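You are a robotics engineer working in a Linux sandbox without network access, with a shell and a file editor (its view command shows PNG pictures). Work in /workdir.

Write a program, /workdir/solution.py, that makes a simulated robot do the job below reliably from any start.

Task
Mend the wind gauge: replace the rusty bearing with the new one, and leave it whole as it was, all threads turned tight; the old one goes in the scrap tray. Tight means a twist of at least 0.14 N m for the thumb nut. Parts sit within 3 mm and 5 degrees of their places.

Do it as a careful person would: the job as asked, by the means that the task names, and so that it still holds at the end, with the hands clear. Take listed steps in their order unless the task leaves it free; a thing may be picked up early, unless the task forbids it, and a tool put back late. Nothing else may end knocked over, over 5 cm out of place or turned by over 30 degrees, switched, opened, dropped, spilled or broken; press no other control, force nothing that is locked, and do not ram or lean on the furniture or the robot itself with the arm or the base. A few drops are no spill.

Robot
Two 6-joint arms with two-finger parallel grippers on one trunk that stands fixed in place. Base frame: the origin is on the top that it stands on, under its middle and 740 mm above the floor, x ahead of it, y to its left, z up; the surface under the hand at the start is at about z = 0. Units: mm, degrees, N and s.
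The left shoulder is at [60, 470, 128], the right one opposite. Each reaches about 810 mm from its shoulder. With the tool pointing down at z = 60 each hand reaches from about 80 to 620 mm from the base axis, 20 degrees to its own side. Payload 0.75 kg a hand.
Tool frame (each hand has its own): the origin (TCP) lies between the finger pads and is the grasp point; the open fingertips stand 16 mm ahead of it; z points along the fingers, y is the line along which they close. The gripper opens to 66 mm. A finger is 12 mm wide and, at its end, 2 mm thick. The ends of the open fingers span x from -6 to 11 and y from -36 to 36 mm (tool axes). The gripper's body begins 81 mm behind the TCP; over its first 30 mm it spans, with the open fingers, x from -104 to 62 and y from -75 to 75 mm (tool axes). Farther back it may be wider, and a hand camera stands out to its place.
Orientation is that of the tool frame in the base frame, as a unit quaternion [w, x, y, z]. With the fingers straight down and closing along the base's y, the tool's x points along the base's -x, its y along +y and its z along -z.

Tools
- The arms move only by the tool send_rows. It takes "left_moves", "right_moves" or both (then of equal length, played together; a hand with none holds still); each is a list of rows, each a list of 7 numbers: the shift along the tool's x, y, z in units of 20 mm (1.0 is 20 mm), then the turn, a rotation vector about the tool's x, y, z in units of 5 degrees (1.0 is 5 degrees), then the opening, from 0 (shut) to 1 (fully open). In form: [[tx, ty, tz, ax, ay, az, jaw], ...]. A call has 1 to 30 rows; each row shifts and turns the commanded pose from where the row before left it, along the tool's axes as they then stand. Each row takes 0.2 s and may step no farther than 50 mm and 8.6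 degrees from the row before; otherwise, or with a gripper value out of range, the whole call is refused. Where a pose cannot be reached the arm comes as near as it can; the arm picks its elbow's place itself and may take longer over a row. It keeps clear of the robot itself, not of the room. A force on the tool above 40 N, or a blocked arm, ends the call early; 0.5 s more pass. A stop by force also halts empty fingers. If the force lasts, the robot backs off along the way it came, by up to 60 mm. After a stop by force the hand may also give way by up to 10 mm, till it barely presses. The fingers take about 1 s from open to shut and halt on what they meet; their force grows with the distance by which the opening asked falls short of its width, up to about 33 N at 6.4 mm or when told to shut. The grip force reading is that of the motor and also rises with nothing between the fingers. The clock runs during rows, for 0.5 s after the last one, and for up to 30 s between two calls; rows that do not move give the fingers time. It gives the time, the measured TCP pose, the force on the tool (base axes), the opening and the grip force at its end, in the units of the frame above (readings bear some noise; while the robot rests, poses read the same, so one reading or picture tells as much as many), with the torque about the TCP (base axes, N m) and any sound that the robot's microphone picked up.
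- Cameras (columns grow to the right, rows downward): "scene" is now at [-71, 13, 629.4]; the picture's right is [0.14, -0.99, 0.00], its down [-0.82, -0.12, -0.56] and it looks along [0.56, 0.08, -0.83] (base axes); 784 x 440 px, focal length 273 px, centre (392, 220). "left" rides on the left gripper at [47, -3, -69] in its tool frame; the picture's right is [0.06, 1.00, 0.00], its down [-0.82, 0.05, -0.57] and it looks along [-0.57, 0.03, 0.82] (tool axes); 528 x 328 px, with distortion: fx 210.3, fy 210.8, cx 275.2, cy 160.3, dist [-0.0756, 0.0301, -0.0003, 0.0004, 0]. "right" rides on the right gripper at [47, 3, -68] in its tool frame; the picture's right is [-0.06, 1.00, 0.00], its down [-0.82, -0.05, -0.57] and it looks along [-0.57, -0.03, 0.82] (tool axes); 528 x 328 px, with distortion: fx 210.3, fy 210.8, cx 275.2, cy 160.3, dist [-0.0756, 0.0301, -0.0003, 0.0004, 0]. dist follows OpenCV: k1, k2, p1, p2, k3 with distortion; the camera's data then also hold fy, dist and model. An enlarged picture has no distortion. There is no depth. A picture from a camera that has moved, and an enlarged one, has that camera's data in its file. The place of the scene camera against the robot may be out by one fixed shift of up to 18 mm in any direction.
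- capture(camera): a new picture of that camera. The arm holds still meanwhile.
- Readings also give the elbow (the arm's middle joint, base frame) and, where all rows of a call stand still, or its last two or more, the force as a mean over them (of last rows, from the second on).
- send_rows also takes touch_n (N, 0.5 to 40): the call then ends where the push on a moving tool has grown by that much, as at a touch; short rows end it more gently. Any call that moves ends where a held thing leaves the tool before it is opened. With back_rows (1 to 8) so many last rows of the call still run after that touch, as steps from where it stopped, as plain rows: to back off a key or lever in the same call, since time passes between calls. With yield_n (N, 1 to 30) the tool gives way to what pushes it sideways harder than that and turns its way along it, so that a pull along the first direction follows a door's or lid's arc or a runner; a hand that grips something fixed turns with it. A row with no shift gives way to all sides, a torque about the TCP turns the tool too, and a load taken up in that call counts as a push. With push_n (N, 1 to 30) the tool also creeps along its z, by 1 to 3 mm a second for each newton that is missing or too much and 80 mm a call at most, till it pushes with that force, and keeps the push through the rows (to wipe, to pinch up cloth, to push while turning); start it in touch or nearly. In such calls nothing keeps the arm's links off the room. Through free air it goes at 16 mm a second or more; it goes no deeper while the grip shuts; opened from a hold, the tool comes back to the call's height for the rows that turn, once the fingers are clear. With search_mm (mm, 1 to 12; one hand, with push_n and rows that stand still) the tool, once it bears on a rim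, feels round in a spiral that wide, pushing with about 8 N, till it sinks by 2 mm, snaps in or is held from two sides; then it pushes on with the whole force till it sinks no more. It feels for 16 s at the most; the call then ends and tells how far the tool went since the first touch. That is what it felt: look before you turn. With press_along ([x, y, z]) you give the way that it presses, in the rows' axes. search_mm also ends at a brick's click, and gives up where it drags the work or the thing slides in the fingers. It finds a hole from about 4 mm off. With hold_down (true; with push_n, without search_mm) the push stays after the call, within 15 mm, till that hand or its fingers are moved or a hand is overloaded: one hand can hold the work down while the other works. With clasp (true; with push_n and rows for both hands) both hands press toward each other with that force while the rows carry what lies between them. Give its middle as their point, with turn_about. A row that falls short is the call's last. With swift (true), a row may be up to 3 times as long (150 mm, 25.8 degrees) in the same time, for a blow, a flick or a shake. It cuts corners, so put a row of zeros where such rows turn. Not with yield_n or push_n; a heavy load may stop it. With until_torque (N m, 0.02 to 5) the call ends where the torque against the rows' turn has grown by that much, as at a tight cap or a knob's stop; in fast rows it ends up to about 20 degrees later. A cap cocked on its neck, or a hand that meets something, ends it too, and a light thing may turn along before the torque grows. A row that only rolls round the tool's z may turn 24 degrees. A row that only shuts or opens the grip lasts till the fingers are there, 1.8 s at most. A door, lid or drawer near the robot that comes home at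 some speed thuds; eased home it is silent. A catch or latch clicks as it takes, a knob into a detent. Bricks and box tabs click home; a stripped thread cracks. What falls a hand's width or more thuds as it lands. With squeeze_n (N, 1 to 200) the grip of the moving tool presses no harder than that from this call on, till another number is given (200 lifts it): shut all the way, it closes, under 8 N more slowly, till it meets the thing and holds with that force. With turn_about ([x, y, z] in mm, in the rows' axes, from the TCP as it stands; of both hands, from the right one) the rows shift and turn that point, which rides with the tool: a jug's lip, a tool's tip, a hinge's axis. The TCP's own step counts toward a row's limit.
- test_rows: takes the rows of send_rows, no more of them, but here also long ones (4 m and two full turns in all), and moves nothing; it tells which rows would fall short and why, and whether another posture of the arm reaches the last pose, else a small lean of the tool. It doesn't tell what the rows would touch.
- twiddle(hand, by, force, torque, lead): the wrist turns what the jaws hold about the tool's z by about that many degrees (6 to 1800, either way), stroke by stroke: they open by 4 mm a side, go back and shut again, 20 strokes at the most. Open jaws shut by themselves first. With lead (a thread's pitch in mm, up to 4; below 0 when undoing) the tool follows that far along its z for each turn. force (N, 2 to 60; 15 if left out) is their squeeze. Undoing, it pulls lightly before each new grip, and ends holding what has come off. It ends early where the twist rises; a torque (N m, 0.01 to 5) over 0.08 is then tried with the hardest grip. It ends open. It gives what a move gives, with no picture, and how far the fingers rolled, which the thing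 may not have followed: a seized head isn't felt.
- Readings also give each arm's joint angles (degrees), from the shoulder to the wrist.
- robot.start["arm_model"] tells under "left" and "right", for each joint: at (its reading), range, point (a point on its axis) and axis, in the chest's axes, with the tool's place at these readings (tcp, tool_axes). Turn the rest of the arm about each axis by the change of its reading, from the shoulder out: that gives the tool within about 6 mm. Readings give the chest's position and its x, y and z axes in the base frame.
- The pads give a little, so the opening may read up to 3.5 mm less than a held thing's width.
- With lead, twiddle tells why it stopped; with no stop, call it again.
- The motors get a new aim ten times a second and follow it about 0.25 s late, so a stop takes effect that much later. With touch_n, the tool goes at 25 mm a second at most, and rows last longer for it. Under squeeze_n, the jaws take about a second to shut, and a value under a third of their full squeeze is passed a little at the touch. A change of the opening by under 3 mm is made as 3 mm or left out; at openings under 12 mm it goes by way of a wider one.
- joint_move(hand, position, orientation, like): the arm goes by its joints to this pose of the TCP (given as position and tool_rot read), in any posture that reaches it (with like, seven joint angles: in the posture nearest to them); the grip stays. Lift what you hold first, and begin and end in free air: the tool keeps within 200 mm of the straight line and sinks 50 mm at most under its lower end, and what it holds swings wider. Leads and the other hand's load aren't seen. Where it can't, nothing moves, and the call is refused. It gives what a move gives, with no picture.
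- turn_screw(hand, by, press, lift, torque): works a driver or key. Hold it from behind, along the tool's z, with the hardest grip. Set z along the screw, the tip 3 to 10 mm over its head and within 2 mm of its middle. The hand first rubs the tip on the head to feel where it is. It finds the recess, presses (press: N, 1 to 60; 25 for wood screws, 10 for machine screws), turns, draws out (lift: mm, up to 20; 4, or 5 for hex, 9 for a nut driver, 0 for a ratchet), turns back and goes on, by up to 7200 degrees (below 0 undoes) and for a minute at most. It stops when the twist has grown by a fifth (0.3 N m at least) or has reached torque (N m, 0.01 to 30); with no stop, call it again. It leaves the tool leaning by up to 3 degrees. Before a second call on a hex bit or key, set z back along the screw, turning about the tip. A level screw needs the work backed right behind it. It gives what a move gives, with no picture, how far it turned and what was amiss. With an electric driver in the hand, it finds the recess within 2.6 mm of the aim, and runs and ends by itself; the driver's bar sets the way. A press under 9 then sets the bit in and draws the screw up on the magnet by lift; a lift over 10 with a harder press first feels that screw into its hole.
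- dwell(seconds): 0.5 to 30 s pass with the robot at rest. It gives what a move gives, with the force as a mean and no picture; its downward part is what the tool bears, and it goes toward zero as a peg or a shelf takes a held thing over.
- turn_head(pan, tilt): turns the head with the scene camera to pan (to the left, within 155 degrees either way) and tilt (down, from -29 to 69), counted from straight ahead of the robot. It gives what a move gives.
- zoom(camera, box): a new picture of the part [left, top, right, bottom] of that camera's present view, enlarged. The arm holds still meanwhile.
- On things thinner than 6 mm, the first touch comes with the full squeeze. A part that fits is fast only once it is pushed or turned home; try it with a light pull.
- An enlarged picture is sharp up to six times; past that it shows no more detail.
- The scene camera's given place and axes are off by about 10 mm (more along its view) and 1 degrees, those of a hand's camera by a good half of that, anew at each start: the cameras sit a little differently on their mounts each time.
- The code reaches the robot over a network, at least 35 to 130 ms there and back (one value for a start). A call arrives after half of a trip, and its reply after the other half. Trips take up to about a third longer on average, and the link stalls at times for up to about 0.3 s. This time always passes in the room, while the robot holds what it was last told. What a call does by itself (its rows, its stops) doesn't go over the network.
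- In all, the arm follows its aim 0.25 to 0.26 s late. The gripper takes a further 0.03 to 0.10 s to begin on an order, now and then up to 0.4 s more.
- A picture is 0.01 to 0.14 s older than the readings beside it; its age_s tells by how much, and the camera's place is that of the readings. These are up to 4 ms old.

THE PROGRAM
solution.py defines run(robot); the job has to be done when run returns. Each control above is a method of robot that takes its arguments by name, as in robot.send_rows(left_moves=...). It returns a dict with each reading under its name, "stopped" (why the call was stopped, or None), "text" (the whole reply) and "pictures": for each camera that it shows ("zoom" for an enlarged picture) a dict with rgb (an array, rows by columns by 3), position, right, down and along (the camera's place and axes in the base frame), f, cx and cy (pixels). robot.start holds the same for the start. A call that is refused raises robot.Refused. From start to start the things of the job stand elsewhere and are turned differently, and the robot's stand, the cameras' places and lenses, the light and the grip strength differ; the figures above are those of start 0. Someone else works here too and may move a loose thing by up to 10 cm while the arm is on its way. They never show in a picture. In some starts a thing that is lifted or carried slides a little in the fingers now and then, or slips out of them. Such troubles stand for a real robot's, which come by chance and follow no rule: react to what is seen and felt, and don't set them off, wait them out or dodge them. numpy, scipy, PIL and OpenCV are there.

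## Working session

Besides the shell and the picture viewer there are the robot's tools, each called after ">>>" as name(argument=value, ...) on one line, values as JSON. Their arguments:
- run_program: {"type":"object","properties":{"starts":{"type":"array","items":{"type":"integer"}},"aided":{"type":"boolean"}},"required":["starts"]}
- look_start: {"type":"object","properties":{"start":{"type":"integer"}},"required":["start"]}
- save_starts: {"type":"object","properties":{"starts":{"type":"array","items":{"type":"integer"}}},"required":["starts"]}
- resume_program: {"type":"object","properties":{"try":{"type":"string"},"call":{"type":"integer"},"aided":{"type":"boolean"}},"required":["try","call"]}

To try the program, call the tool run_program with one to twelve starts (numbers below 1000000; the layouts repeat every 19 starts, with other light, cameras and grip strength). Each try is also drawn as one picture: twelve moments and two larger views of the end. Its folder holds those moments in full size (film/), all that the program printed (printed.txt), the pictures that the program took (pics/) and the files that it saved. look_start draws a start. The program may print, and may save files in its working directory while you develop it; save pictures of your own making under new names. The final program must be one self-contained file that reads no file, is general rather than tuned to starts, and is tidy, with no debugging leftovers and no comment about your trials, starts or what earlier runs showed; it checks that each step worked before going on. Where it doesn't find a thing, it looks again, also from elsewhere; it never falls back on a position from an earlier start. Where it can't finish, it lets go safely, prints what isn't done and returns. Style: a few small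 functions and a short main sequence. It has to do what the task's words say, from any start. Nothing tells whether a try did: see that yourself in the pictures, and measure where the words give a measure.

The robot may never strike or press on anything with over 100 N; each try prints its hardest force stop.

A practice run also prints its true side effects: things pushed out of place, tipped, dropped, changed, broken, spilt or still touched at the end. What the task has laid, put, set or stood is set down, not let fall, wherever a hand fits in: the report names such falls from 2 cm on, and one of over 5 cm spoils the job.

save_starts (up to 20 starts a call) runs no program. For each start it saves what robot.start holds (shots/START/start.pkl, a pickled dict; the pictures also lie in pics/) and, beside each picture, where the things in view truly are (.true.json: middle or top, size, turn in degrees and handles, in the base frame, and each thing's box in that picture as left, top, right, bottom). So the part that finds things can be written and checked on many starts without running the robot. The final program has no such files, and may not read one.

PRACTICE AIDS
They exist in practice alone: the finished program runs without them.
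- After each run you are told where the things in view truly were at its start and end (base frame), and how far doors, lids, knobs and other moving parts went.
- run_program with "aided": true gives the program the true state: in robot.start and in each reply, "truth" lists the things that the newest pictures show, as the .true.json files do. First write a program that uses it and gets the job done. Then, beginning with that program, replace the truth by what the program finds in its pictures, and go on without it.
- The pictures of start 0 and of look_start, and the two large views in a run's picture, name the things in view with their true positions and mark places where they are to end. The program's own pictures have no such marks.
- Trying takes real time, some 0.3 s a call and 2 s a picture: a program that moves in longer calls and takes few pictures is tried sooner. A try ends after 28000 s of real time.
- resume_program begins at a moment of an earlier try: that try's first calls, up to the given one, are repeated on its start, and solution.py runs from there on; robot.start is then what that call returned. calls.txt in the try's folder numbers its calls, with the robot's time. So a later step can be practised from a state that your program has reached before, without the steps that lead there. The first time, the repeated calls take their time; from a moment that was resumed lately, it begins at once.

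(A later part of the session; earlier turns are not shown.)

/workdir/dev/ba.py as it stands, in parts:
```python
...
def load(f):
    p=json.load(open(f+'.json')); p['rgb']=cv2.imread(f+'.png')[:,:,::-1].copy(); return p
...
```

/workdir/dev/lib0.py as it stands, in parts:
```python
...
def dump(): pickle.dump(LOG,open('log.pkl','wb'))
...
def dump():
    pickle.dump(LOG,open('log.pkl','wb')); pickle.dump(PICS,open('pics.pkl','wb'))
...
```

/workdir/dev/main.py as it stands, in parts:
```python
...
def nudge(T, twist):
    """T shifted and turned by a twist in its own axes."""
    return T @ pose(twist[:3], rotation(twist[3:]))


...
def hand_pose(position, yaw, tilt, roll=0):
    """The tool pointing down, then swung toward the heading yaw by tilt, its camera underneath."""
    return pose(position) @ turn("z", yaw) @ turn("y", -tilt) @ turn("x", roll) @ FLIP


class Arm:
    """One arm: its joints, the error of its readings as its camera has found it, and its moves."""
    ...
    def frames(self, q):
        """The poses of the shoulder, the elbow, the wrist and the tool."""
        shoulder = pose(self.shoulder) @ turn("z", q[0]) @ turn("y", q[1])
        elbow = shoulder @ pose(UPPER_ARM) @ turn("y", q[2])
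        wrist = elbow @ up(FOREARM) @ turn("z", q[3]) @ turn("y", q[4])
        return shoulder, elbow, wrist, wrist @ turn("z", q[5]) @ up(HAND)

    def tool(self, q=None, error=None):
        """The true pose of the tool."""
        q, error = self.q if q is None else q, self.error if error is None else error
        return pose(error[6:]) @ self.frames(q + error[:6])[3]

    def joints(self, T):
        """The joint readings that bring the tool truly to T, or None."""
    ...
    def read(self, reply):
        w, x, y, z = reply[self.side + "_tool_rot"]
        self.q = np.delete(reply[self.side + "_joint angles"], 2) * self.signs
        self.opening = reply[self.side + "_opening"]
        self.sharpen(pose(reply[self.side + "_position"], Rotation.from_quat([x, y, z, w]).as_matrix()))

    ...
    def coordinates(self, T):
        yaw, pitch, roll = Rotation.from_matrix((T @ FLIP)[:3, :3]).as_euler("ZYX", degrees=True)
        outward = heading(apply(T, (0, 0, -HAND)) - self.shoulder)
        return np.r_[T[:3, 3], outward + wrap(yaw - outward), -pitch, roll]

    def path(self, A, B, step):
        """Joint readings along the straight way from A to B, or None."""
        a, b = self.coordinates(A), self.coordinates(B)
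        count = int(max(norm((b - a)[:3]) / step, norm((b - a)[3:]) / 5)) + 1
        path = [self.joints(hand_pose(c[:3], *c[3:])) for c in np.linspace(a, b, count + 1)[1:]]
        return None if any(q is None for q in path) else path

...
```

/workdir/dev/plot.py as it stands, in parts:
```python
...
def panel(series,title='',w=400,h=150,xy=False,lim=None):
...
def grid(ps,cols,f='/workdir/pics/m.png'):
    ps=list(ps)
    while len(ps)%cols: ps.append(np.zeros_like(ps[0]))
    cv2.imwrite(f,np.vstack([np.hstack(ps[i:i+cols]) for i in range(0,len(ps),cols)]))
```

```bash
cd /workdir; cat dev/hooks.py dev/build.sh dev/e5.py dev/plot.py dev/mont.py
```

```text
# ======== dev hooks ========
import pickle, time, traceback
np.set_printoptions(precision=2, suppress=True, linewidth=200)
TRACE=[]; FITS=[]; STATE={'n':0,'tag':'','t':0}
_LOGF=open('log.txt','w')
def log(*a): print(f"[{STATE['t']:.0f}s c{STATE['n']}]",*a,file=_LOGF,flush=True)
def tw(A,B):
    x=twist_between(A,B); return np.r_[x[:3],np.degrees(x[3:])]
class Spy:
    def __init__(s,r): s._r=r; s.start=r.start; s.Refused=r.Refused
    def __getattr__(s,m):
        def f(**k):
            STATE['n']+=1
            r=getattr(s._r,m)(**k); STATE['t']=r.get('time_s',STATE['t']); STATE['last']=r
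            if r.get('pictures') and r.get('truth'): STATE['truth']=r['truth']
            TRACE.append((STATE['n'],m,k,{a:b for a,b in r.items() if a!='pictures'}))
            ex=[l for l in r['text'].split('\n') if not l.startswith(('left_','right_','time_s','chest','head','left joints','right joints'))]
            if m not in('zoom','capture','test_rows') and (ex or r['stopped']): log('  !',m,r['stopped'],ex)
            return r
        return f
_fit=Fit.__init__
def _fit2(s,view,shapes,T,S):
    _fit(s,view,shapes,T,S)
    k=len(FITS); name='+'.join(dict.fromkeys(str(x.colour) for x in shapes))[:30]
    im=view.rgb[:,:,::-1].copy()
    for TT,col,sp in ((T,(255,0,255),12),(s.pose,(0,255,0),6)):
        P,_=view.edges(shapes,TT,sp)
        for u in view.project(P): cv2.circle(im,tuple(int(v) for v in np.rint(u*8)),6,col,-1,cv2.LINE_AA,3)
    cv2.putText(im,f'{k} q{s.quality:.2f} c{s.colour:.2f}',(3,im.shape[0]-6),0,0.5,(255,255,0))
    cv2.imwrite(f'fit{k:03d}.jpg',im,[1,85])
    FITS.append(dict(k=k,call=STATE['n'],name=name,f=view.f,centre=view.centre,camera=view.camera,tool=view.tool,gap=view.gap,T=T,S=S,pose=s.pose,q=s.quality,c=s.colour,png=cv2.imencode('.png',view.rgb)[1],arms={a.side:(a.q.copy(),a.error.copy(),a.mount.copy()) for a in ARMS},
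        blockers=[(getattr(sh[0],'colour',None),TT) for sh,TT in view.blockers]))
    log(f'  fit{k} {name} q={s.quality:.2f} c={s.colour:.2f} d={tw(T,s.pose)} |z|={norm(getattr(s,"z",0)):.1f}')
Fit.__init__=_fit2
ARMS=[]
_ai=Arm.__init__
def _ai2(s,*a): _ai(s,*a); ARMS.append(s)
Arm.__init__=_ai2
_mv=Arm.move
def _mv2(s,T,*a,**k):
    r=_mv(s,T,*a,**k); l=STATE['last']
    log(f'  move {s.side[0]} {s.coordinates(T).round(1)} miss {s.tool()[:3,3]-T[:3,3]} {norm(tw(s.tool(),T)[3:]):.1f}deg F {np.array(l.get(s.side+"_contact_force"))} o{s.opening}', '' if r else 'STOPPED')
    return r
Arm.move=_mv2
def tru(name):
    for t in STATE.get('truth',[]):
        if t['name'].endswith(name) and 'centre' in t: return t['centre'],t['yaw'],t['tilt']
_run=run
def run(robot):
    t0=time.time()
    try: _run(Spy(robot))
    except Exception: log(traceback.format_exc()); print(traceback.format_exc()[-600:])
    finally:
        pickle.dump(dict(trace=TRACE,fits=FITS,start={k:v for k,v in robot.start.items()}),open('trace.pkl','wb')); log('real',time.time()-t0,'cpu',time.process_time())
#!/bin/bash
cd /workdir; cat dev/main.py "$@" dev/hooks.py > solution.py; python3 -m py_compile solution.py && date

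def run(robot):
    parts=make_parts(); base=parts[0]
    G=np.array([t['centre'] for t in robot.start['truth'] if t['name']=='thumb nut'][0]); G[2]=0
    import copy
    shapes=list(base.shapes[:2])
    for p in parts[2:]:
        for s in p.shapes:
            s=copy.copy(s); s.frame=up(p.seat)@s.frame; shapes.append(s)
    T=pose(G)@turn('z',-90)
    rng=np.random.default_rng(1)
    for side in ('left','right'):
        A=Arm(robot,side); home=A.tool(); az=heading(G-A.shoulder)
        cur=A.coordinates(home)
        A.move(hand_pose(cur[:3]-[0,0,20],0,10),25)
        n=0
        while n<22:
            tilt=rng.uniform(0,38); yaw=az+rng.uniform(-60,60)*(n>2); z=rng.uniform(250,300); d=rng.uniform(-20,130)
            H=hand_pose(G+[0,0,z]-d*turn('z',yaw)[:3,0],yaw,tilt)
            if A.path(A.tool(),H,20) is None or (side=='left' and H[0,3]>330 and H[1,3]>150): continue
            if n%2: A.settle(H,step=25)
            else: A.move(H,25)
            if n<2: A.mount=A.given_mount; A.find_fingers(); log('mount',tw(A.given_mount,A.mount))
            v=A.look(hull(shapes,T),15); A.doubt[:6,:6]+=np.eye(6)*0.3
            A.measure(v,shapes,T); log('err',A.error,'q',A.q,'band',A.band)
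            n+=1
        A.move(home,30)
import numpy as np, cv2
COL=[(200,0,0),(0,0,220),(0,160,0),(0,140,200),(160,0,160)]
def panel(series,title='',w=400,h=150,xy=False,lim=None):
    im=np.full((h,w,3),255,np.uint8)
    if not xy: series=[(np.arange(len(s)),s) for s in series]
    X=np.concatenate([s[0] for s in series]); Y=np.concatenate([s[1] for s in series])
    x0,x1=X.min(),X.max()+1e-9; y0,y1=lim or (Y.min(),Y.max()+1e-9)
    f=lambda x,y:(int(5+(x-x0)/(x1-x0)*(w-10)),int(h-5-(y-y0)/(y1-y0)*(h-20)))
    cv2.line(im,f(x0,0),f(x1,0),(200,200,200))
    for k,(x,y) in enumerate(series):
        P=[f(a,b) for a,b in zip(x,y)]
        for p in P: cv2.circle(im,p,2,COL[k%5],-1)
        if not xy and k==0: cv2.polylines(im,[np.array(P)],False,COL[0])
    cv2.putText(im,f'{title} y[{y0:.2f},{y1:.2f}]'+(f' x[{x0:.1f},{x1:.1f}]' if xy else ''),(3,11),0,0.38,(0,0,0)); cv2.rectangle(im,(0,0),(w-1,h-1),(0,0,0))
    return im
def grid(ps,cols,f='/workdir/pics/m.png'):
    ps=list(ps)
    while len(ps)%cols: ps.append(np.zeros_like(ps[0]))
    cv2.imwrite(f,np.vstack([np.hstack(ps[i:i+cols]) for i in range(0,len(ps),cols)]))
import sys,glob
from PIL import Image, ImageDraw
# usage: mont.py cols scale files...
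cols=int(sys.argv[1]); sc=float(sys.argv[2]); fs=sys.argv[3:]
ims=[Image.open(f).convert('RGB') for f in fs]
ims=[i.resize((int(i.width*sc),int(i.height*sc)),Image.LANCZOS) for i in ims]
w=max(i.width for i in ims); h=max(i.height for i in ims)
W=Image.new('RGB',(w*cols,h*((len(ims)+cols-1)//cols)))
for j,(i,f) in enumerate(zip(ims,fs)):
    ImageDraw.Draw(i).text((3,3),f.split('/')[-1],fill=(0,255,0)); W.paste(i,((j%cols)*w,(j//cols)*h))
W.save('/workdir/pics/m.png')
```

View /workdir/start0/pics/000_scene.png

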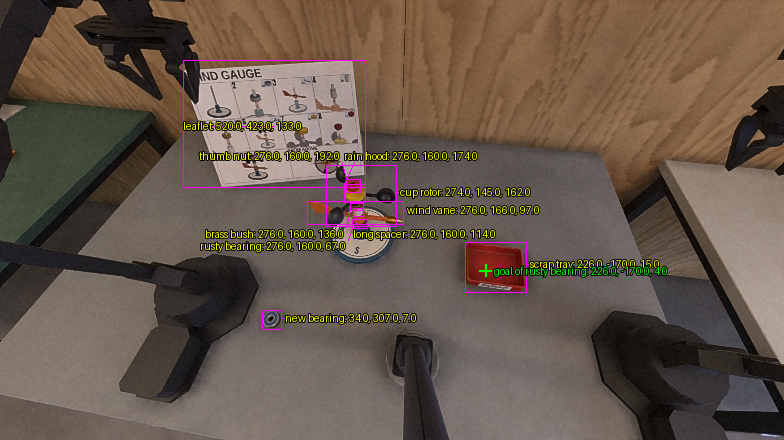

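```bash
cd /workdir; grep -E "err|mount" runs/007_start4/log.txt | cut -c1-220 | awk 'NR%2==0' | head -30; echo; grep -E "err|mount" runs/007_start16/log.txt | cut -c1-220 | awk 'NR%3==0' | head -20; cat shots/0/pics/*scene.true.json | head -c 3000
```

```text
[5s c4] err [ 0.18  0.03  0.09 -3.    1.91 -0.21 10.64  9.9   0.19] q [-59.29 -24.72 111.09   0.15  73.91  -0.18] band [0.22 0.27 0.41 0.26 0.1  0.29]
[13s c11] err [ 0.21  0.2   0.01 -3.08  1.88  0.11 10.98  8.45  0.33] q [-61.48  -2.55  81.9    3.27  86.87  -1.65] band [0.25 0.39 0.5  0.18 0.18 0.23]
[24s c19] err [-0.16  0.26 -0.   -2.88  1.77 -0.4  11.27  8.99  0.33] q [-70.02  -1.23  85.18  12.12  85.19 -45.19] band [0.31 0.33 0.38 0.22 0.12 0.15]
[37s c27] err [ 0.15  0.51 -0.2  -3.08  1.98 -0.24 11.56  9.91  0.31] q [-38.24 -23.12 108.81 -18.31  72.82  49.52] band [0.32 0.33 0.35 0.15 0.1  0.15]
[49s c35] err [-0.53  0.44 -0.33 -2.84  1.88 -0.6  12.88  9.7   0.45] q [-63.27  11.3   65.94   8.65  97.95 -59.53] band [0.28 0.37 0.37 0.15 0.09 0.29]
[63s c43] err [-0.46  0.41 -0.11 -2.79  1.87 -0.73 12.68  9.76  0.31] q [-72.23  -0.51  84.21  23.11  80.62 -56.02] band [0.3  0.43 0.42 0.19 0.09 0.33]
[76s c51] err [-0.54  0.13 -0.11 -2.82  2.02 -0.7  12.66  9.32  0.36] q [-73.92  -2.9   82.52   7.41  95.11 -52.08] band [0.42 0.4  0.45 0.24 0.09 0.25]
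[89s c58] err [-0.15  0.61 -0.15 -2.97  1.72 -0.77 12.72  9.49  0.4 ] q [-44.17   2.48  77.23  -7.2   95.34  72.75] band [0.27 0.43 0.39 0.17 0.09 0.18]
[99s c64] err [-0.27  0.19  0.09 -2.95  1.82 -0.02 13.01  9.61  0.53] q [-58.94  -6.34  93.69  -3.29  57.08  11.42] band [0.24 0.38 0.52 0.15 0.09 0.15]
[108s c72] err [ 0.03  0.52 -0.13 -3.13  2.08  0.91 12.92  9.65  0.46] q [-47.76   0.37  82.95 -25.1   80.09  63.32] band [0.28 0.43 0.48 0.2  0.11 0.21]
[119s c80] err [ 0.11  0.7  -0.57 -2.99  2.24  0.34 13.26  9.71  0.4 ] q [-48.88   3.62  79.85 -11.01  89.01  67.47] band [0.35 0.45 0.46 0.2  0.09 0.41]
[133s c88] err [-0.    0.31 -0.03 -3.3   2.01  0.21 13.63  9.77  0.36] q [-57.41 -17.8   99.61  -1.17  71.05  10.16] band [0.31 0.34 0.35 0.16 0.11 0.33]
[146s c93] err [-0.29  0.03  0.47 -1.42  2.78  0.6   2.86  5.87  0.24] q [69.96 40.24 25.36 -0.72 85.02  0.29] band [0.2  0.21 0.33 0.44 0.09 0.3 ]
[153s c100] err [-0.41 -0.66  0.75 -1.68  3.02  0.56  1.17  6.67  0.35] q [69.99 30.82 46.41  0.8  61.72 -0.61] band [0.21 0.63 0.33 0.15 0.09 0.27]
[164s c108] err [ 0.58 -0.58  1.   -2.88  1.99 -0.11  4.19  5.79  0.27] q [ 58.71  31.31  39.83  16.09  92.24 -41.94] band [0.21 0.63 0.38 0.15 0.09 0.23]
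[176s c116] err [ 0.39 -0.91  1.33 -2.11  2.38  0.11  4.47  5.55  0.17] q [73.39 28.62 44.05 -5.55 81.29 17.85] band [0.23 0.61 0.33 0.19 0.09 0.3 ]
[187s c124] err [ 0.19 -1.21  1.85 -2.4   1.61 -0.33  3.41  6.06  0.17] q [ 64.14  17.66  60.73  12.21  68.84 -18.42] band [0.19 0.61 0.5  0.22 0.19 0.45]
[199s c132] err [ 0.03 -0.92  2.28 -2.03  1.35  0.2   3.84  5.73  0.21] q [ 62.32  36.1   32.19  20.33  81.75 -32.14] band [0.19 0.63 0.52 0.15 0.23 0.3 ]
[210s c140] err [ 0.47 -1.56  2.68 -2.28  1.28 -0.06  4.46  5.4   0.11] q [74.73 29.55 45.72 -9.33 74.66 25.42] band [0.24 0.5  0.65 0.15 0.09 0.21]
[221s c148] err [ 0.25 -1.7   2.97 -2.2   1.11 -0.5   4.11  5.53  0.05] q [68.9  33.17 33.93  3.43 91.97 -2.54] band [0.19 0.62 0.74 0.16 0.27 0.23]
[234s c156] err [ 0.25 -1.71  3.09 -1.89  1.13 -0.58  4.22  5.48  0.01] q [74.7  38.31 28.81 -7.02 93.57 27.44] band [0.28 0.48 0.33 0.18 0.09 0.18]
[246s c164] err [ 0.21 -1.73  2.85 -2.21  1.03 -0.61  4.19  5.36 -0.12] q [ 65.15  30.18  39.97   8.06  92.21 -18.86] band [0.22 0.49 0.54 0.24 0.2  0.25]
[256s c172] err [ 0.35 -1.69  2.77 -2.22  0.95 -0.31  4.16  5.27 -0.05] q [72.34 19.04 59.51 -2.44 73.76 10.93] band [0.2  0.55 0.34 0.15 0.09 0.21]
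[268s c180] err [-0.06 -1.58  2.53 -2.24  1.07 -1.26  3.56  5.34 -0.09] q [ 55.01  28.23  40.66  20.43  94.02 -45.69] band [0.19 0.61 0.33 0.15 0.12 0.18]

[13s c10] mount [-2.48 -2.1  -7.99  0.36  0.01 -0.03]
[24s c19] err [-0.75  0.14 -0.06  1.44  0.05  1.46  2.88  2.68  0.1 ] q [-69.18  20.69  55.37  -1.81  98.81  10.83] band [0.29 0.44 0.4  0.22 0.09 0.18]
[43s c29] err [-1.24  0.37 -0.16  1.43  0.07  0.23  5.83  4.49  0.58] q [-70.6  -13.9  101.15   0.44  60.48  -4.78] band [0.37 0.24 0.33 0.18 0.13 0.45]
[66s c42] err [-1.31  0.51 -0.26  1.7   0.08  0.07  6.32  4.84  0.77] q [-56.59  -5.09  95.08 -22.51  65.55  43.48] band [0.3  0.43 0.33 0.2  0.09 0.26]
[78s c52] err [-1.3   0.96 -0.61  1.44  0.36  1.77  6.62  4.89  0.68] q [-58.28  14.68  63.46 -29.14  86.02  60.08] band [0.25 0.58 0.47 0.21 0.24 0.31]
[99s c66] err [-1.29  0.52 -0.58  1.34  0.5   0.94  7.25  5.01  0.63] q [-74.55   6.8   73.7    0.28  96.07 -22.62] band [0.27 0.49 0.33 0.15 0.09 0.3 ]
[111s c74] err [-1.35  0.66 -0.52  1.12  0.5   1.54  7.44  4.91  0.38] q [-61.87   6.67  82.63 -26.28  61.18  43.42] band [0.31 0.37 0.42 0.25 0.1  0.24]
[131s c88] err [-1.27  0.48 -0.37  1.14  0.21  1.64  7.67  5.14  0.37] q [-67.49  13.04  69.27  -6.4   81.54  15.53] band [0.34 0.55 0.47 0.25 0.11 0.17]
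[151s c99] mount [-1.89  5.35 -0.9   0.04  0.13 -0.83]
[161s c108] err [ -0.43   0.55   0.13   0.12  -3.36   4.46 -14.89   0.38  -0.88] q [ 69.61  37.29  25.81   0.13 117.09  -4.6 ] band [0.31 0.48 0.45 0.33 0.25 0.42]
[177s c118] err [ -0.7   -0.32   1.37   0.01  -4.32   3.44 -15.68   1.16  -0.92] q [73.48  5.19 76.01 -1.8  94.58 10.95] band [0.18 0.43 0.35 0.18 0.09 0.44]
[199s c131] err [ -0.96   0.45   0.39   0.08  -4.15   3.76 -18.11   1.86  -1.56] q [ 73.5  -10.77  99.46  -4.84  66.93   5.52] band [0.18 0.46 0.38 0.16 0.15 0.31]
[211s c138] err [ -0.68   0.2    0.74  -0.05  -4.13   4.16 -17.53   1.45  -1.56] q [69.58 19.22 58.25 -0.32 91.25 -3.35] band [0.31 0.4  0.33 0.28 0.11 0.3 ]
[224s c148] err [ -0.42   0.08   1.05   0.05  -3.94   3.97 -17.59   1.35  -1.49] q [ 57.93   8.78  70.38  14.    89.34 -50.74] band [0.26 0.48 0.37 0.37 0.15 0.41]
[244s c158] err [ -0.64  -0.34   1.64   0.09  -4.02   4.34 -17.57   1.12  -1.57] q [ 68.51  36.58  26.34   2.86 115.12 -32.4 ] band [0.27 0.38 0.33 0.24 0.09 0.45]
[268s c172] err [ -0.28   0.48   1.75   0.01  -4.82   3.42 -18.31   1.53  -1.89] q [ 63.62  26.45  41.77  19.22  96.74 -49.27] band [0.26 0.47 0.33 0.18 0.09 0.38]
{"time_s": 0.0, "things": [{"name": "new bearing", "centre": [34.0, 307.0, 7.0], "size": [35.0, 35.0, 14.0], "yaw": 136.0, "tilt": 0, "foot_top_z": [0.0, 14.0], "box": [262, 310, 281, 329]}, {"name": "wind vane", "centre": [276.0, 166.0, 97.0], "size": [224.0, 32.0, 46.0], "yaw": -90.0, "tilt": 0, "foot_top_z": [74.0, 120.0], "box": [307, 201, 403, 224]}, {"name": "long spacer", "centre": [276.0, 160.0, 114.0], "size": [22.0, 22.0, 32.0], "yaw": -90.0, "tilt": 0, "foot_top_z": [98.0, 130.0], "box": [353, 208, 363, 216]}, {"name": "brass bush", "centre": [276.0, 160.0, 136.0], "size": [30.0, 30.0, 12.0],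 "yaw": -90.0, "tilt": 0, "foot_top_z": [130.0, 142.0], "box": [350, 203, 363, 210]}, {"name": "cup rotor", "centre": [274.0, 145.0, 162.0], "size": [144.0, 152.0, 39.0], "yaw": -90.0, "tilt": 0, "foot_top_z": [142.0, 181.0], "box": [326, 165, 396, 226]}, {"name": "rain hood", "centre": [276.0, 160.0, 174.0], "size": [44.0, 44.0, 16.0], "yaw": -90.0, "tilt": 0, "foot_top_z": [166.0, 182.0], "box": [344, 184, 365, 202]}, {"name": "thumb nut", "centre": [276.0, 160.0, 192.0], "size": [28.0, 28.0, 17.0], "yaw": -90.0, "tilt": 0, "foot_top_z": [184.0, 201.0], "box": [346, 179, 360, 192]}, {"name": "rusty bearing", "centre": [276.0, 160.0, 67.0], "size": [35.0, 35.0, 14.0], "yaw": -90.0, "tilt": 0, "foot_top_z": [60.0, 74.0], "box": [352, 219, 367, 228]}, {"name": "scrap tray", "top": [226.0, -170.0, 4.0], "size": [120.0, 90.0], "yaw": -90.0}, {"name": "leaflet", "centre": [520.0, 423.0, 133.0], "size": [420.0, 193.0, 265.0], "yaw": -75.0, "tilt": 0, "foot_top_z": [0.0, 265.0], "box": [183, 60, 365, 187]}, {"name": "scrap tray", "centre": [226.0, -170.0, 15.0], "size": [130.0, 100.0, 30.0], "yaw": -90.0, "tilt": 0, "foot_top_z": [0.0, 30.0], "box": [465, 242, 526, 292]}]}
```

```bash
cd /workdir; cat > dev/a5.py <<'E'
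import sys,pickle; sys.path.insert(0,'dev')
from main import *
from plot import *
np.set_printoptions(precision=2,suppress=True,linewidth=200)
class R: pass
ps=[]
for run in ('runs/007_start4','runs/007_start16'):
    D=pickle.load(open(run+'/trace.pkl','rb')); r=R(); r.start=D['start']
    for side in ('left','right'):
        A=Arm(r,side); C=A.tool(); O=[];Q=[A.q.copy()]; 
        for n,m,k,rep in D['trace']:
            if m=='send_rows' and side+'_moves' in k:
                for row in k[side+'_moves']: C=nudge(C,np.r_[np.array(row[:3])*20,np.radians(row[3:6])*5])
                o=A.joints(C); A.read(rep); 
                if o is None: o=A.q*np.nan
                O.append(o); Q.append(A.q.copy())
        O=np.array(O);Q=np.array(Q); dq=np.diff(Q,axis=0); e=O-Q[1:]
        ok=~np.isnan(e[:,0])
        for j in range(6):
            ps.append(panel([((np.sign(dq[:,j])*np.log10(1+np.abs(dq[:,j])*20))[ok],e[ok,j])],f'{side[0]}{j}',w=260,h=170,xy=True))
grid(ps,6)
E
python3 dev/a5.py && echo ok
```

```text
ok
```

View /workdir/pics/m.png

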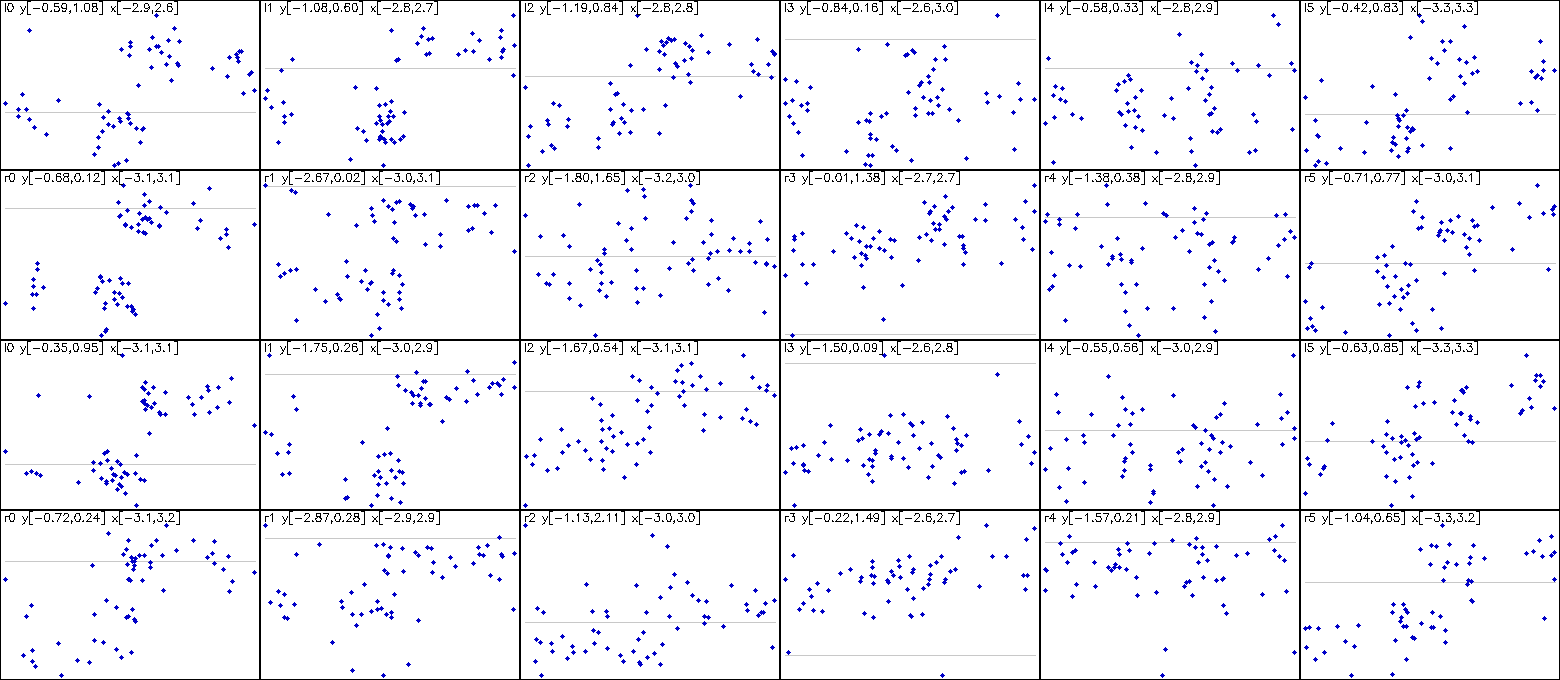

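```bash
cd /workdir; cat > dev/a6.py <<'E'
import sys,pickle; sys.path.insert(0,'dev')
import main
from main import *
from plot import *
from scipy.optimize import least_squares
main.JOINT_RANGE=np.array([(-999,999)]*6)
np.set_printoptions(precision=2,suppress=True,linewidth=200)
class R: pass
ps=[]
def loads(A,q):
    s,e,w,t=A.frames(q)
    pts=[(0.5*(s+e))[:3,3],(0.5*(e+w))[:3,3],(0.5*(w+t))[:3,3]]; m=[0.8,1.0,1.0]
    ax=[(s[:3,3],s[:3,1],0),(e[:3,3],e[:3,1],1),(w[:3,3],e[:3,2],2),(w[:3,3],w[:3,1],2)]
    return np.r_[0,[sum(m[i]*np.cross(pts[i]-o,[0,0,-9.81])@a for i in range(k,3))/1000 for o,a,k in ax],0]
for run in ('runs/007_start4','runs/007_start16'):
    D=pickle.load(open(run+'/trace.pkl','rb')); r=R(); r.start=D['start']
    for side in ('left','right'):
        A=Arm(r,side); C0=A.tool(); C=np.eye(4); Cs=[];Q=[A.q.copy()]; prev=[]
        for n,m,k,rep in D['trace']:
            if m=='send_rows' and side+'_moves' in k:
                for row in k[side+'_moves']: C=nudge(C,np.r_[np.array(row[:3])*20,np.radians(row[3:6])*5])
                A.read(rep); Cs.append(C); Q.append(A.q.copy())
        Q=np.array(Q); dq=np.diff(Q,axis=0); L=np.array([loads(A,q) for q in Q[1:]]); sg=np.sign(dq)
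        use=(np.abs(dq)>0.08)
        def E(x): return np.array([(lambda o:o if o is not None else q)(A.joints(nudge(C0,x*[1,1,1,.01,.01,.01])@C)) for C,q in zip(Cs,Q[1:])])-Q[1:]
        def res(x,full=False):
            e=E(x); out=[];cs=[]
            for j in range(6):
                X=np.c_[sg[:,j],sg[:,j]*np.abs(L[:,j]),L[:,j]][use[:,j]]
                c=np.linalg.lstsq(X,e[use[:,j],j],rcond=1e-6)[0]; out.append(e[use[:,j],j]-X@c); cs.append(c)
            return (out,cs,e) if full else np.concatenate(out)
        s=least_squares(res,np.zeros(6),loss='soft_l1',f_scale=0.05)
        out,cs,e=res(s.x,True); C1=nudge(C0,s.x*[1,1,1,.01,.01,.01])
        print(run,side,'C0',A.coordinates(C0),'->',A.coordinates(C1),'e0',A.joints(C1)-Q[0]); print(' coef',np.array(cs).tolist().__repr__()[:0],np.array(cs).round(3).tolist(),'\n rms',np.array([np.median(np.abs(o))*1.48 for o in out]), 'Lrange',L.min(0),L.max(0))
        for j in range(6):
            ps.append(panel([((np.sign(dq[:,j])*np.log10(1+np.abs(dq[:,j])*20)),e[:,j])],f'{side[0]}{j}',w=260,h=170,xy=True))
grid(ps,6)
E
python3 dev/a6.py && echo ok
```

```text
runs/007_start4 left C0 [304.9  287.32 349.9   -0.    -0.92   0.57] -> [303.77 288.3  355.29  -0.14  -0.11   0.1 ] e0 [-0.05 -0.47 -0.61  0.11  0.15  0.13]
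 coef  [[0.343, 0.0, 0.0], [0.187, 0.045, -0.119], [0.368, 0.012, -0.132], [0.047, 0.261, -0.461], [0.022, 0.04, -0.249], [0.212, 0.0, 0.0]] 
 rms [0.14 0.14 0.18 0.14 0.21 0.17] Lrange [ 0.    3.07  4.08 -0.43  0.02  0.  ] [0.   7.45 4.98 0.41 0.57 0.  ]
runs/007_start4 right C0 [ 300.3  -469.85  324.3    -0.32   -0.92    0.01] -> [ 300.8  -469.39  328.35   -0.26   -0.08   -0.21] e0 [ 0.29 -0.19 -0.66 -0.24  0.01  0.16]
 coef  [[0.192, 0.0, 0.0], [0.048, 0.05, -0.087], [-3.43, 0.797, -0.152], [0.081, 0.132, -0.35], [0.099, -0.147, -0.257], [0.271, 0.0, 0.0]] 
 rms [0.08 0.36 0.51 0.15 0.33 0.23] Lrange [ 0.    2.43  4.09 -0.32  0.04  0.  ] [ 0.   10.14  5.02  0.15  0.65  0.  ]
runs/007_start16 left C0 [300.12 469.41 324.1    0.    -1.03   0.11] -> [299.79 470.02 327.93   0.07  -0.22   0.33] e0 [-0.04 -0.34 -0.49  0.24  0.02 -0.03]
 coef  [[0.267, 0.0, 0.0], [0.035, 0.066, -0.115], [-0.546, 0.204, -0.115], [0.001, -0.025, -0.503], [0.012, 0.06, -0.147], [0.219, 0.0, 0.0]] 
 rms [0.08 0.16 0.31 0.2  0.27 0.18] Lrange [ 0.    2.46  4.08 -0.07  0.01  0.  ] [0.   8.99 4.94 0.47 0.53 0.  ]
runs/007_start16 right C0 [ 299.81 -469.91  323.9     0.46   -1.03   -0.1 ] -> [ 299.25 -470.06  327.44    0.29   -0.24   -0.25] e0 [ 0.08 -0.39 -0.39 -0.14 -0.02  0.2 ]
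 coef  [[0.21, 0.0, 0.0], [0.222, 0.038, -0.116], [-1.581, 0.445, -0.107], [0.078, 0.215, -0.225], [-0.037, 0.254, -0.347], [0.33, 0.0, 0.0]] 
 rms [0.16 0.19 0.31 0.2  0.22 0.2 ] Lrange [ 0.    2.44  3.88 -0.33 -0.05  0.  ] [0.   9.41 4.95 0.13 0.55 0.  ]
ok
```

```bash
cd /workdir; cat > dev/a7.py <<'E'
import sys,pickle; sys.path.insert(0,'dev')
import main
from main import *
main.JOINT_RANGE=np.array([(-999,999)]*6)
np.set_printoptions(precision=2,suppress=True,linewidth=200,floatmode='fixed',sign=' ')
class R: pass
D=pickle.load(open('runs/007_start4/trace.pkl','rb')); r=R(); r.start=D['start']; side='left'
A=Arm(r,side); C=hand_pose([303.77,288.3,355.29],-.14,-.11,.1); po=A.joints(C); pq=A.q.copy(); t=0
for n,m,k,rep in D['trace'][:52]:
    if m=='send_rows' and side+'_moves' in k:
        for row in k[side+'_moves']: C=nudge(C,np.r_[np.array(row[:3])*20,np.radians(row[3:6])*5])
        A.read(rep); o=A.joints(C)
        print(n,len(k[side+'_moves']),round(rep['time_s']-t,2),'do',np.clip(o-po,-9,9),'dq',np.clip(A.q-pq,-9,9),'e',o-A.q); po=o;pq=A.q.copy(); t=rep['time_s']
print(D['trace'][5][3]['text'])
E
python3 dev/a7.py
```

```text
1 4 1.4 do [-4.68 -7.92  9.00  7.06 -9.00 -2.94] dq [-4.38 -7.36  9.00  6.83 -9.00 -2.59] e [-0.35 -1.03  0.02  0.34 -0.12 -0.22]
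2 13 3.2 do [-9.00 -9.00  9.00 -6.87 -9.00  9.00] dq [-9.00 -9.00  9.00 -6.60 -9.00  9.00] e [-0.24 -0.55 -0.31  0.07  0.08  0.21]
5 5 4.0 do [-2.32  9.00 -9.00  3.90  9.00 -2.57] dq [-2.39  9.00 -9.00  3.81  9.00 -2.22] e [-0.18  0.10 -1.62  0.16  0.46 -0.14]
6 2 1.0 do [ 0.49  0.08 -0.37 -0.76  0.00  0.69] dq [-0.02  0.34 -0.72 -0.28  0.34  0.08] e [ 0.32 -0.16 -1.27 -0.33  0.13  0.47]
7 2 1.0 do [ 0.12 -0.71  1.19 -0.18 -0.16 -0.00] dq [ 0.05 -0.00 -0.01 -0.23  0.01 -0.11] e [ 0.39 -0.87 -0.06 -0.27 -0.05  0.57]
8 2 1.0 do [ 0.06 -0.26  0.37 -0.00 -0.28  0.11] dq [-0.01 -0.04  0.38  0.03 -0.18 -0.02] e [ 0.46 -1.09 -0.07 -0.31 -0.15  0.71]
9 2 1.0 do [ 0.07 -0.22  0.00 -0.00 -0.11  0.24] dq [ 0.12 -0.04  0.05 -0.14 -0.21  0.68] e [ 0.42 -1.28 -0.12 -0.17 -0.05  0.27]
12 3 3.3 do [-0.92 -9.00  9.00  1.04 -9.00 -1.68] dq [-0.25 -9.00  9.00  0.87 -9.00 -1.52] e [-0.25 -1.05 -0.31  0.00 -0.04  0.11]
14 8 4.1 do [-8.22  9.00 -9.00  7.78  9.00 -9.00] dq [-7.96  9.00 -9.00  7.54  9.00 -9.00] e [-0.52 -0.37 -1.00  0.24  0.11 -0.30]
15 2 1.0 do [-0.24 -0.00  0.93  0.28 -0.46 -0.41] dq [-0.20  0.02  0.15  0.14 -0.43 -0.39] e [-0.56 -0.39 -0.21  0.38  0.08 -0.31]
16 2 1.0 do [-0.05  0.00  0.00 -0.00  0.33 -0.00] dq [-0.20  0.01  0.03  0.16  0.05 -0.18] e [-0.41 -0.41 -0.24  0.22  0.36 -0.13]
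17 2 1.0 do [ 0.79 -0.67 -0.01 -0.01  0.13  0.50] dq [ 0.20 -0.04  0.11  0.05  0.45  0.47] e [ 0.19 -1.03 -0.36  0.16  0.03 -0.10]
18 2 1.0 do [-0.68  0.00 -0.75  0.01 -0.45 -0.66] dq [-0.06  0.00 -0.15  0.05 -0.21 -0.40] e [-0.43 -1.03 -0.96  0.12 -0.21 -0.36]
20 11 4.8 do [ 9.00  7.08 -7.93 -9.00  5.48  9.00] dq [ 9.00  6.45 -8.04 -9.00  5.42  9.00] e [ 0.43 -0.39 -0.85 -0.16 -0.14  0.32]
22 7 3.9 do [ 9.00 -9.00  9.00 -9.00 -9.00  9.00] dq [ 9.00 -9.00  9.00 -9.00 -9.00  9.00] e [ 0.25 -0.85 -0.09 -0.21 -0.07  0.19]
23 2 1.0 do [-0.91  0.75 -0.00  0.65  0.46 -0.64] dq [-0.27 -0.00  0.13  0.40  0.26 -0.34] e [-0.39 -0.10 -0.22  0.04  0.13 -0.12]
24 2 1.0 do [-0.17  0.21 -0.65  0.00  0.11 -0.00] dq [-0.02  0.19 -0.03  0.04  0.26 -0.11] e [-0.54 -0.08 -0.85 -0.00 -0.02 -0.01]
25 2 1.0 do [-0.15 -0.00 -0.09  0.00 -0.32 -0.00] dq [-0.09  0.28 -0.16 -0.05  0.13  0.14] e [-0.59 -0.36 -0.77  0.05 -0.46 -0.15]
26 2 1.0 do [-0.05 -0.64  0.75 -0.00 -0.28  0.00] dq [-0.07 -0.26  0.03  0.04 -0.50 -0.02] e [-0.58 -0.73 -0.05  0.02 -0.24 -0.12]
28 12 4.9 do [-9.00  9.00 -9.00  9.00 -9.00 -9.00] dq [-9.00  9.00 -8.75  9.00 -9.00 -9.00] e [-0.27 -0.28 -1.19  0.33 -0.01 -0.03]
30 10 3.6 do [ 9.00  9.00 -9.00 -9.00  9.00 -9.00] dq [ 9.00  9.00 -9.00 -9.00  9.00 -9.00] e [ 0.39 -0.52 -0.70  0.10 -0.14 -0.28]
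31 2 1.0 do [ 0.25 -0.70  1.42  0.43 -0.33 -0.33] dq [ 0.41  0.03  0.95  0.21 -0.60 -0.27] e [ 0.24 -1.25 -0.22  0.32  0.13 -0.35]
32 2 1.0 do [-0.58 -0.31 -0.78  0.01  0.48 -0.00] dq [-0.02 -0.03 -0.37  0.09  0.76 -0.15] e [-0.31 -1.53 -0.64  0.24 -0.15 -0.20]
33 2 1.0 do [-0.13 -0.29  0.82  0.00 -0.45 -0.00] dq [-0.06 -0.34  0.32  0.10 -0.68 -0.08] e [-0.39 -1.48 -0.13  0.15  0.08 -0.13]
34 2 1.0 do [-0.08  0.75 -0.75 -0.32  0.43  0.44] dq [ 0.00 -0.06  0.06 -0.21  0.54  0.00] e [-0.47 -0.67 -0.94  0.04 -0.02  0.30]
36 12 5.0 do [ 3.20  3.35 -4.20 -5.66  2.24  9.00] dq [ 2.50  2.92 -3.84 -5.78  1.98  9.00] e [ 0.23 -0.24 -1.30  0.16  0.25  0.45]
38 10 4.6 do [-9.00 -9.00  9.00  9.00 -9.00 -9.00] dq [-9.00 -9.00  9.00  9.00 -9.00 -9.00] e [-0.35 -1.32 -0.16  0.38  0.01 -0.16]
39 2 1.0 do [ 0.68 -0.07 -0.92 -0.48  0.33  0.72] dq [-0.01 -0.23  0.03 -0.02  0.18  0.06] e [ 0.35 -1.16 -1.11 -0.08  0.15  0.50]
40 2 1.0 do [ 0.19  1.06 -0.08 -0.22  0.00  0.01] dq [ 0.07  0.23 -0.09 -0.18  0.10  0.29] e [ 0.47 -0.33 -1.09 -0.12  0.05  0.22]
41 2 1.2 do [ 0.09 -0.94  0.00  0.00 -0.25 -0.52] dq [ 0.39 -0.00 -0.18 -0.22 -0.30 -0.08] e [ 0.16 -1.27 -0.90  0.11  0.10 -0.22]
42 2 1.0 do [-0.81 -0.07  0.92  0.40  0.28 -0.01] dq [-0.14 -0.15  0.31  0.28  0.19 -0.15] e [-0.51 -1.19 -0.29  0.23  0.20 -0.07]
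44 10 4.1 do [ 9.00 -9.00  9.00 -9.00 -9.00  9.00] dq [ 8.45 -9.00  9.00 -9.00 -9.00  9.00] e [ 0.29 -0.76  0.06  0.11 -0.54  0.10]
46 11 4.7 do [-9.00  9.00 -9.00  1.12  9.00 -9.00] dq [-9.00  9.00 -9.00  1.35  9.00 -9.00] e [ 0.48 -0.22 -1.14 -0.13  0.17 -0.33]
47 2 1.0 do [ 0.26 -0.70 -0.16 -0.24  0.21 -0.00] dq [ 0.10  0.05 -0.33 -0.20  0.40 -0.34] e [ 0.64 -0.96 -0.97 -0.17 -0.02  0.01]
48 2 1.0 do [ 0.18 -0.18  1.15 -0.01 -0.59  0.58] dq [ 0.32 -0.06  0.04 -0.20 -0.41  0.13] e [ 0.50 -1.09  0.15  0.03 -0.21  0.45]
49 2 1.0 do [-0.99 -0.12  0.14  0.41  0.51  0.27] dq [-0.02 -0.03  0.35  0.07  0.13  0.46] e [-0.47 -1.18 -0.07  0.36  0.18  0.27]
50 2 1.0 do [-0.15 -0.09 -1.16  0.01  0.09 -0.74] dq [-0.25 -0.04 -0.29  0.19  0.41 -0.29] e [-0.36 -1.24 -0.94  0.19 -0.14 -0.17]
52 6 4.0 do [ 9.00  9.00 -9.00 -0.19 -4.37  9.00] dq [ 9.00  9.00 -9.00 -0.43 -4.42  9.00] e [-0.04 -0.28 -1.12  0.43 -0.09  0.08]
time_s: 9.6
left_position: [255.5, 133.5, 294.0]
left_tool_rot: [0.118, 0.49, 0.863, -0.036]
left_contact_force: [-4.7, 7.7, -6.9]
left_wrist_torque: [-0.07, -0.15, 0.0]
left_opening: 66.0
left_gripper_force: 0.1
left_joint angles: [61.7, -2.3, 0.0, 81.3, -3.6, 87.3, 2.3]
left_elbow: [82.0, 427.9, 429.9]
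right_position: [300.4, -470.0, 324.3]
right_tool_rot: [-0.008, 0.003, 1.0, -0.001]
right_contact_force: [0.5, 0.5, 0.7]
right_wrist_torque: [0.03, 0.05, 0.01]
right_opening: 66.0
right_gripper_force: 0.1
right_joint angles: [0.0, -19.0, 0.0, 91.0, -0.1, 109.0, 0.3]
right_elbow: [18.0, -469.9, 430.8]
left joints allow a turn about the tool's z of: [170.0, -170.0]
chest position: [-0.2, -0.1, 128.0]
chest axes: [[1.0, 0.0, 0.0], [0.0, 1.0, 0.0], [0.0, 0.0, 1.0]]
head pan, tilt: [-6.1, 54.0]
```

```bash
cd /workdir; cat > dev/a8.py <<'E'
import sys,pickle; sys.path.insert(0,'dev')
import main
from main import *
main.JOINT_RANGE=np.array([(-999,999)]*6)
np.set_printoptions(precision=2,suppress=True,linewidth=200,floatmode='fixed',sign=' ')
class R: pass
D=pickle.load(open('runs/007_start4/trace.pkl','rb')); r=R(); r.start=D['start']; side='left'
A=Arm(r,side); C=hand_pose([303.77,288.3,355.29],-.14,-.11,.1); po=A.joints(C); pq=A.q.copy(); t=0; pr=pq; pp=pq
for n,m,k,rep in D['trace'][:36]:
    if m=='send_rows' and side+'_moves' in k:
        for row in k[side+'_moves']: C=nudge(C,np.r_[np.array(row[:3])*20,np.radians(row[3:6])*5])
        A.read(rep); o=A.joints(C); raw=np.delete(rep[side + "_joint angles"], 2) * A.signs; p=A.joints(A.reading)
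        if len(k[side+'_moves'])==2: print(n,'do',o-po,'draw',raw-pr,'dpose',p-pp, rep['right_tool_rot'],rep['right_joint angles'])
        po=o;pr=raw;pp=p
E
python3 dev/a8.py | cut -c1-260
```

```text
6 do [ 0.49  0.08 -0.37 -0.76  0.00  0.69] draw [ 0.00  0.40 -0.70 -0.40  0.20  0.00] dpose [-0.02  0.36 -0.75 -0.26  0.38  0.08] [-0.008, 0.003, 1.0, -0.001] [0.0, -19.0, 0.0, 91.0, -0.1, 109.0, 0.3]
7 do [ 0.12 -0.71  1.19 -0.18 -0.16 -0.00] draw [ 0.00  0.00  0.00 -0.10  0.10  0.00] dpose [ 0.06 -0.01  0.01 -0.25 -0.01 -0.11] [-0.008, 0.003, 1.0, -0.001] [0.0, -19.0, 0.0, 91.0, -0.1, 109.0, 0.3]
8 do [ 0.06 -0.26  0.37 -0.00 -0.28  0.11] draw [ 0.00  0.00  0.30  0.00 -0.20  0.00] dpose [-0.02 -0.05  0.40  0.04 -0.20 -0.03] [-0.008, 0.003, 1.0, -0.001] [0.0, -19.0, 0.0, 91.0, -0.1, 109.0, 0.3]
9 do [ 0.07 -0.22  0.00 -0.00 -0.11  0.24] draw [ 0.10 -0.10  0.10 -0.20 -0.20  0.70] dpose [ 0.11 -0.02  0.03 -0.13 -0.20  0.67] [-0.008, 0.003, 1.0, -0.001] [0.0, -19.0, 0.0, 91.0, -0.1, 109.0, 0.3]
15 do [-0.24 -0.00  0.93  0.28 -0.46 -0.41] draw [-0.20  0.00  0.20  0.20 -0.40 -0.50] dpose [-0.19  0.03  0.13  0.12 -0.42 -0.36] [-0.007, 0.003, 1.0, -0.001] [0.1, -19.0, 0.0, 91.0, -0.1, 108.9, 0.3]
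16 do [-0.05  0.00  0.00 -0.00  0.33 -0.00] draw [-0.20  0.00  0.00  0.00  0.10 -0.10] dpose [-0.22  0.00  0.05  0.20  0.03 -0.22] [-0.007, 0.003, 1.0, -0.001] [0.1, -19.0, 0.0, 91.0, -0.1, 108.9, 0.3]
17 do [ 0.79 -0.67 -0.01 -0.01  0.13  0.50] draw [ 0.30  0.00  0.10  0.10  0.30  0.50] dpose [ 0.19 -0.03  0.09  0.05  0.48  0.46] [-0.007, 0.003, 1.0, -0.001] [0.1, -19.0, 0.0, 91.0, -0.1, 108.9, 0.3]
18 do [-0.68  0.00 -0.75  0.01 -0.45 -0.66] draw [-0.10  0.00 -0.10  0.00 -0.10 -0.40] dpose [-0.06 -0.01 -0.13  0.06 -0.23 -0.41] [-0.007, 0.003, 1.0, -0.001] [0.1, -19.0, 0.0, 91.0, -0.1, 108.9, 0.3]
23 do [-0.91  0.75 -0.00  0.65  0.46 -0.64] draw [-0.20  0.10  0.10  0.40  0.30 -0.40] dpose [-0.27 -0.02  0.15  0.40  0.23 -0.32] [-0.007, 0.003, 1.0, -0.001] [0.1, -19.1, 0.0, 91.0, -0.1, 108.9, 0.3]
24 do [-0.17  0.21 -0.65  0.00  0.11 -0.00] draw [ 0.00  0.10  0.00  0.00  0.20  0.00] dpose [-0.05  0.21 -0.05  0.09  0.28 -0.17] [-0.007, 0.003, 1.0, -0.001] [0.1, -19.1, 0.0, 91.0, -0.1, 108.9, 0.3]
25 do [-0.15 -0.00 -0.09  0.00 -0.32 -0.00] draw [-0.20  0.30 -0.10  0.00  0.10  0.00] dpose [-0.04  0.29 -0.16 -0.12  0.15  0.22] [-0.007, 0.003, 1.0, -0.001] [0.1, -19.1, 0.0, 91.0, -0.1, 108.9, 0.3]
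26 do [-0.05 -0.64  0.75 -0.00 -0.28  0.00] draw [ 0.00 -0.30  0.00  0.00 -0.50  0.00] dpose [-0.08 -0.26  0.02  0.06 -0.51 -0.05] [-0.007, 0.003, 1.0, -0.001] [0.1, -19.1, 0.0, 91.0, -0.1, 108.9, 0.3]
31 do [ 0.25 -0.70  1.42  0.43 -0.33 -0.33] draw [ 0.40  0.00  1.00  0.20 -0.60 -0.40] dpose [ 0.41  0.04  0.92  0.20 -0.57 -0.24] [-0.007, 0.003, 1.0, -0.001] [0.1, -19.1, 0.0, 91.0, -0.1, 108.9, 0.3]
32 do [-0.58 -0.31 -0.78  0.01  0.48 -0.00] draw [ 0.00  0.00 -0.40  0.10  0.70 -0.10] dpose [-0.03 -0.03 -0.37  0.09  0.77 -0.15] [-0.007, 0.003, 1.0, -0.001] [0.1, -19.1, 0.0, 91.0, -0.1, 108.9, 0.3]
33 do [-0.13 -0.29  0.82  0.00 -0.45 -0.00] draw [ 0.00 -0.30  0.30  0.00 -0.70  0.00] dpose [-0.07 -0.35  0.33  0.12 -0.69 -0.10] [-0.007, 0.003, 1.0, -0.001] [0.1, -19.1, 0.0, 91.0, -0.1, 108.9, 0.3]
34 do [-0.08  0.75 -0.75 -0.32  0.43  0.44] draw [-0.10 -0.10  0.00 -0.10  0.60  0.00] dpose [ 0.02 -0.08  0.09 -0.23  0.51  0.01] [-0.007, 0.003, 1.0, -0.001] [0.1, -19.1, 0.0, 91.0, -0.1, 108.9, 0.3]
```

```bash
cd /workdir; python3 - <<'E'
import json,glob,numpy as np
for n in range(19):
    t=json.load(open(glob.glob(f'shots/{n}/pics/*scene.true.json')[0]))['things']
    g={x['name']:x for x in t if 'centre' in x}
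    G=np.array(g['thumb nut']['centre'][:2]); b=g.get('new bearing',{}).get('centre'); 
    rl=np.hypot(*(G-[60,470])); rr=np.hypot(*(G-[60,-470]))
    print(n,G,'rl %.0f az %.0f rr %.0f az %.0f'%(rl,np.degrees(np.arctan2(G[1]-470,G[0]-60)),rr,np.degrees(np.arctan2(G[1]+470,G[0]-60))),b and b[:2], g['leaflet']['centre'][:2],g['leaflet']['yaw'],g['scrap tray']['centre'][:2])
E
ls runs/00*/pics | head -40
```

```text
0 [276. 160.] rl 378 az -55 rr 666 az 71 [34.0, 307.0] [520.0, 423.0] -75.0 [226.0, -170.0]
runs/002_start0/pics:
000_left.json
000_left.png
000_right.json
000_right.png
000_scene.json
000_scene.png
001_zoom.json
001_zoom.png
002_zoom.json
002_zoom.png
003_zoom.json
003_zoom.png
004_zoom.json
004_zoom.png
005_zoom.json
005_zoom.png
006_zoom.json
006_zoom.png
007_left.json
007_left.png
008_zoom.json
008_zoom.png

runs/003_start4/pics:
000_left.json
000_left.png
000_right.json
000_right.png
000_scene.json
000_scene.png
006_zoom.json
006_zoom.png
007_left.json
007_left.png
069_left.json
069_left.png
070_zoom.json
070_zoom.png
Traceback (most recent call last):
  File "<stdin>", line 7, in <module>
KeyError: 'leaflet'
```

```bash
cd /workdir; python3 - <<'E'
import json,glob,numpy as np,pickle
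L={}
for n in range(19):
    t=[x for f in glob.glob(f'shots/{n}/pics/*.true.json') for x in json.load(open(f))['things']]
    g={x['name']:x for x in t if 'centre' in x}
    G=np.array(g['thumb nut']['centre'][:2]); b=g.get('new bearing',{}).get('centre'); 
    rl=np.hypot(*(G-[60,470])); rr=np.hypot(*(G-[60,-470])); lf=g.get('leaflet')
    print(n,G,'rl %.0f az %.0f rr %.0f az %.0f'%(rl,np.degrees(np.arctan2(G[1]-470,G[0]-60)),rr,np.degrees(np.arctan2(G[1]+470,G[0]-60))),b and b[:2], lf and (lf['centre'][:2],lf['yaw']),g['scrap tray']['centre'][:2])
    L[n]=dict(G=G,b=b,leaf=lf,tray=g['scrap tray']['centre'])
pickle.dump(L,open('dev/layouts.pkl','wb'))
E
python3 dev/mont.py 3 0.6 runs/002_start0/pics/00[1-6]_zoom.png && echo ok
```

```text
0 [276. 160.] rl 378 az -55 rr 666 az 71 [34.0, 307.0] ([520.0, 423.0], -75.0) [226.0, -170.0]
1 [226.  60.] rl 442 az -68 rr 555 az 73 [261.0, 274.0] None [176.0, -270.0]
okTraceback (most recent call last):
  File "<stdin>", line 8, in <module>
KeyError: 'scrap tray'
```

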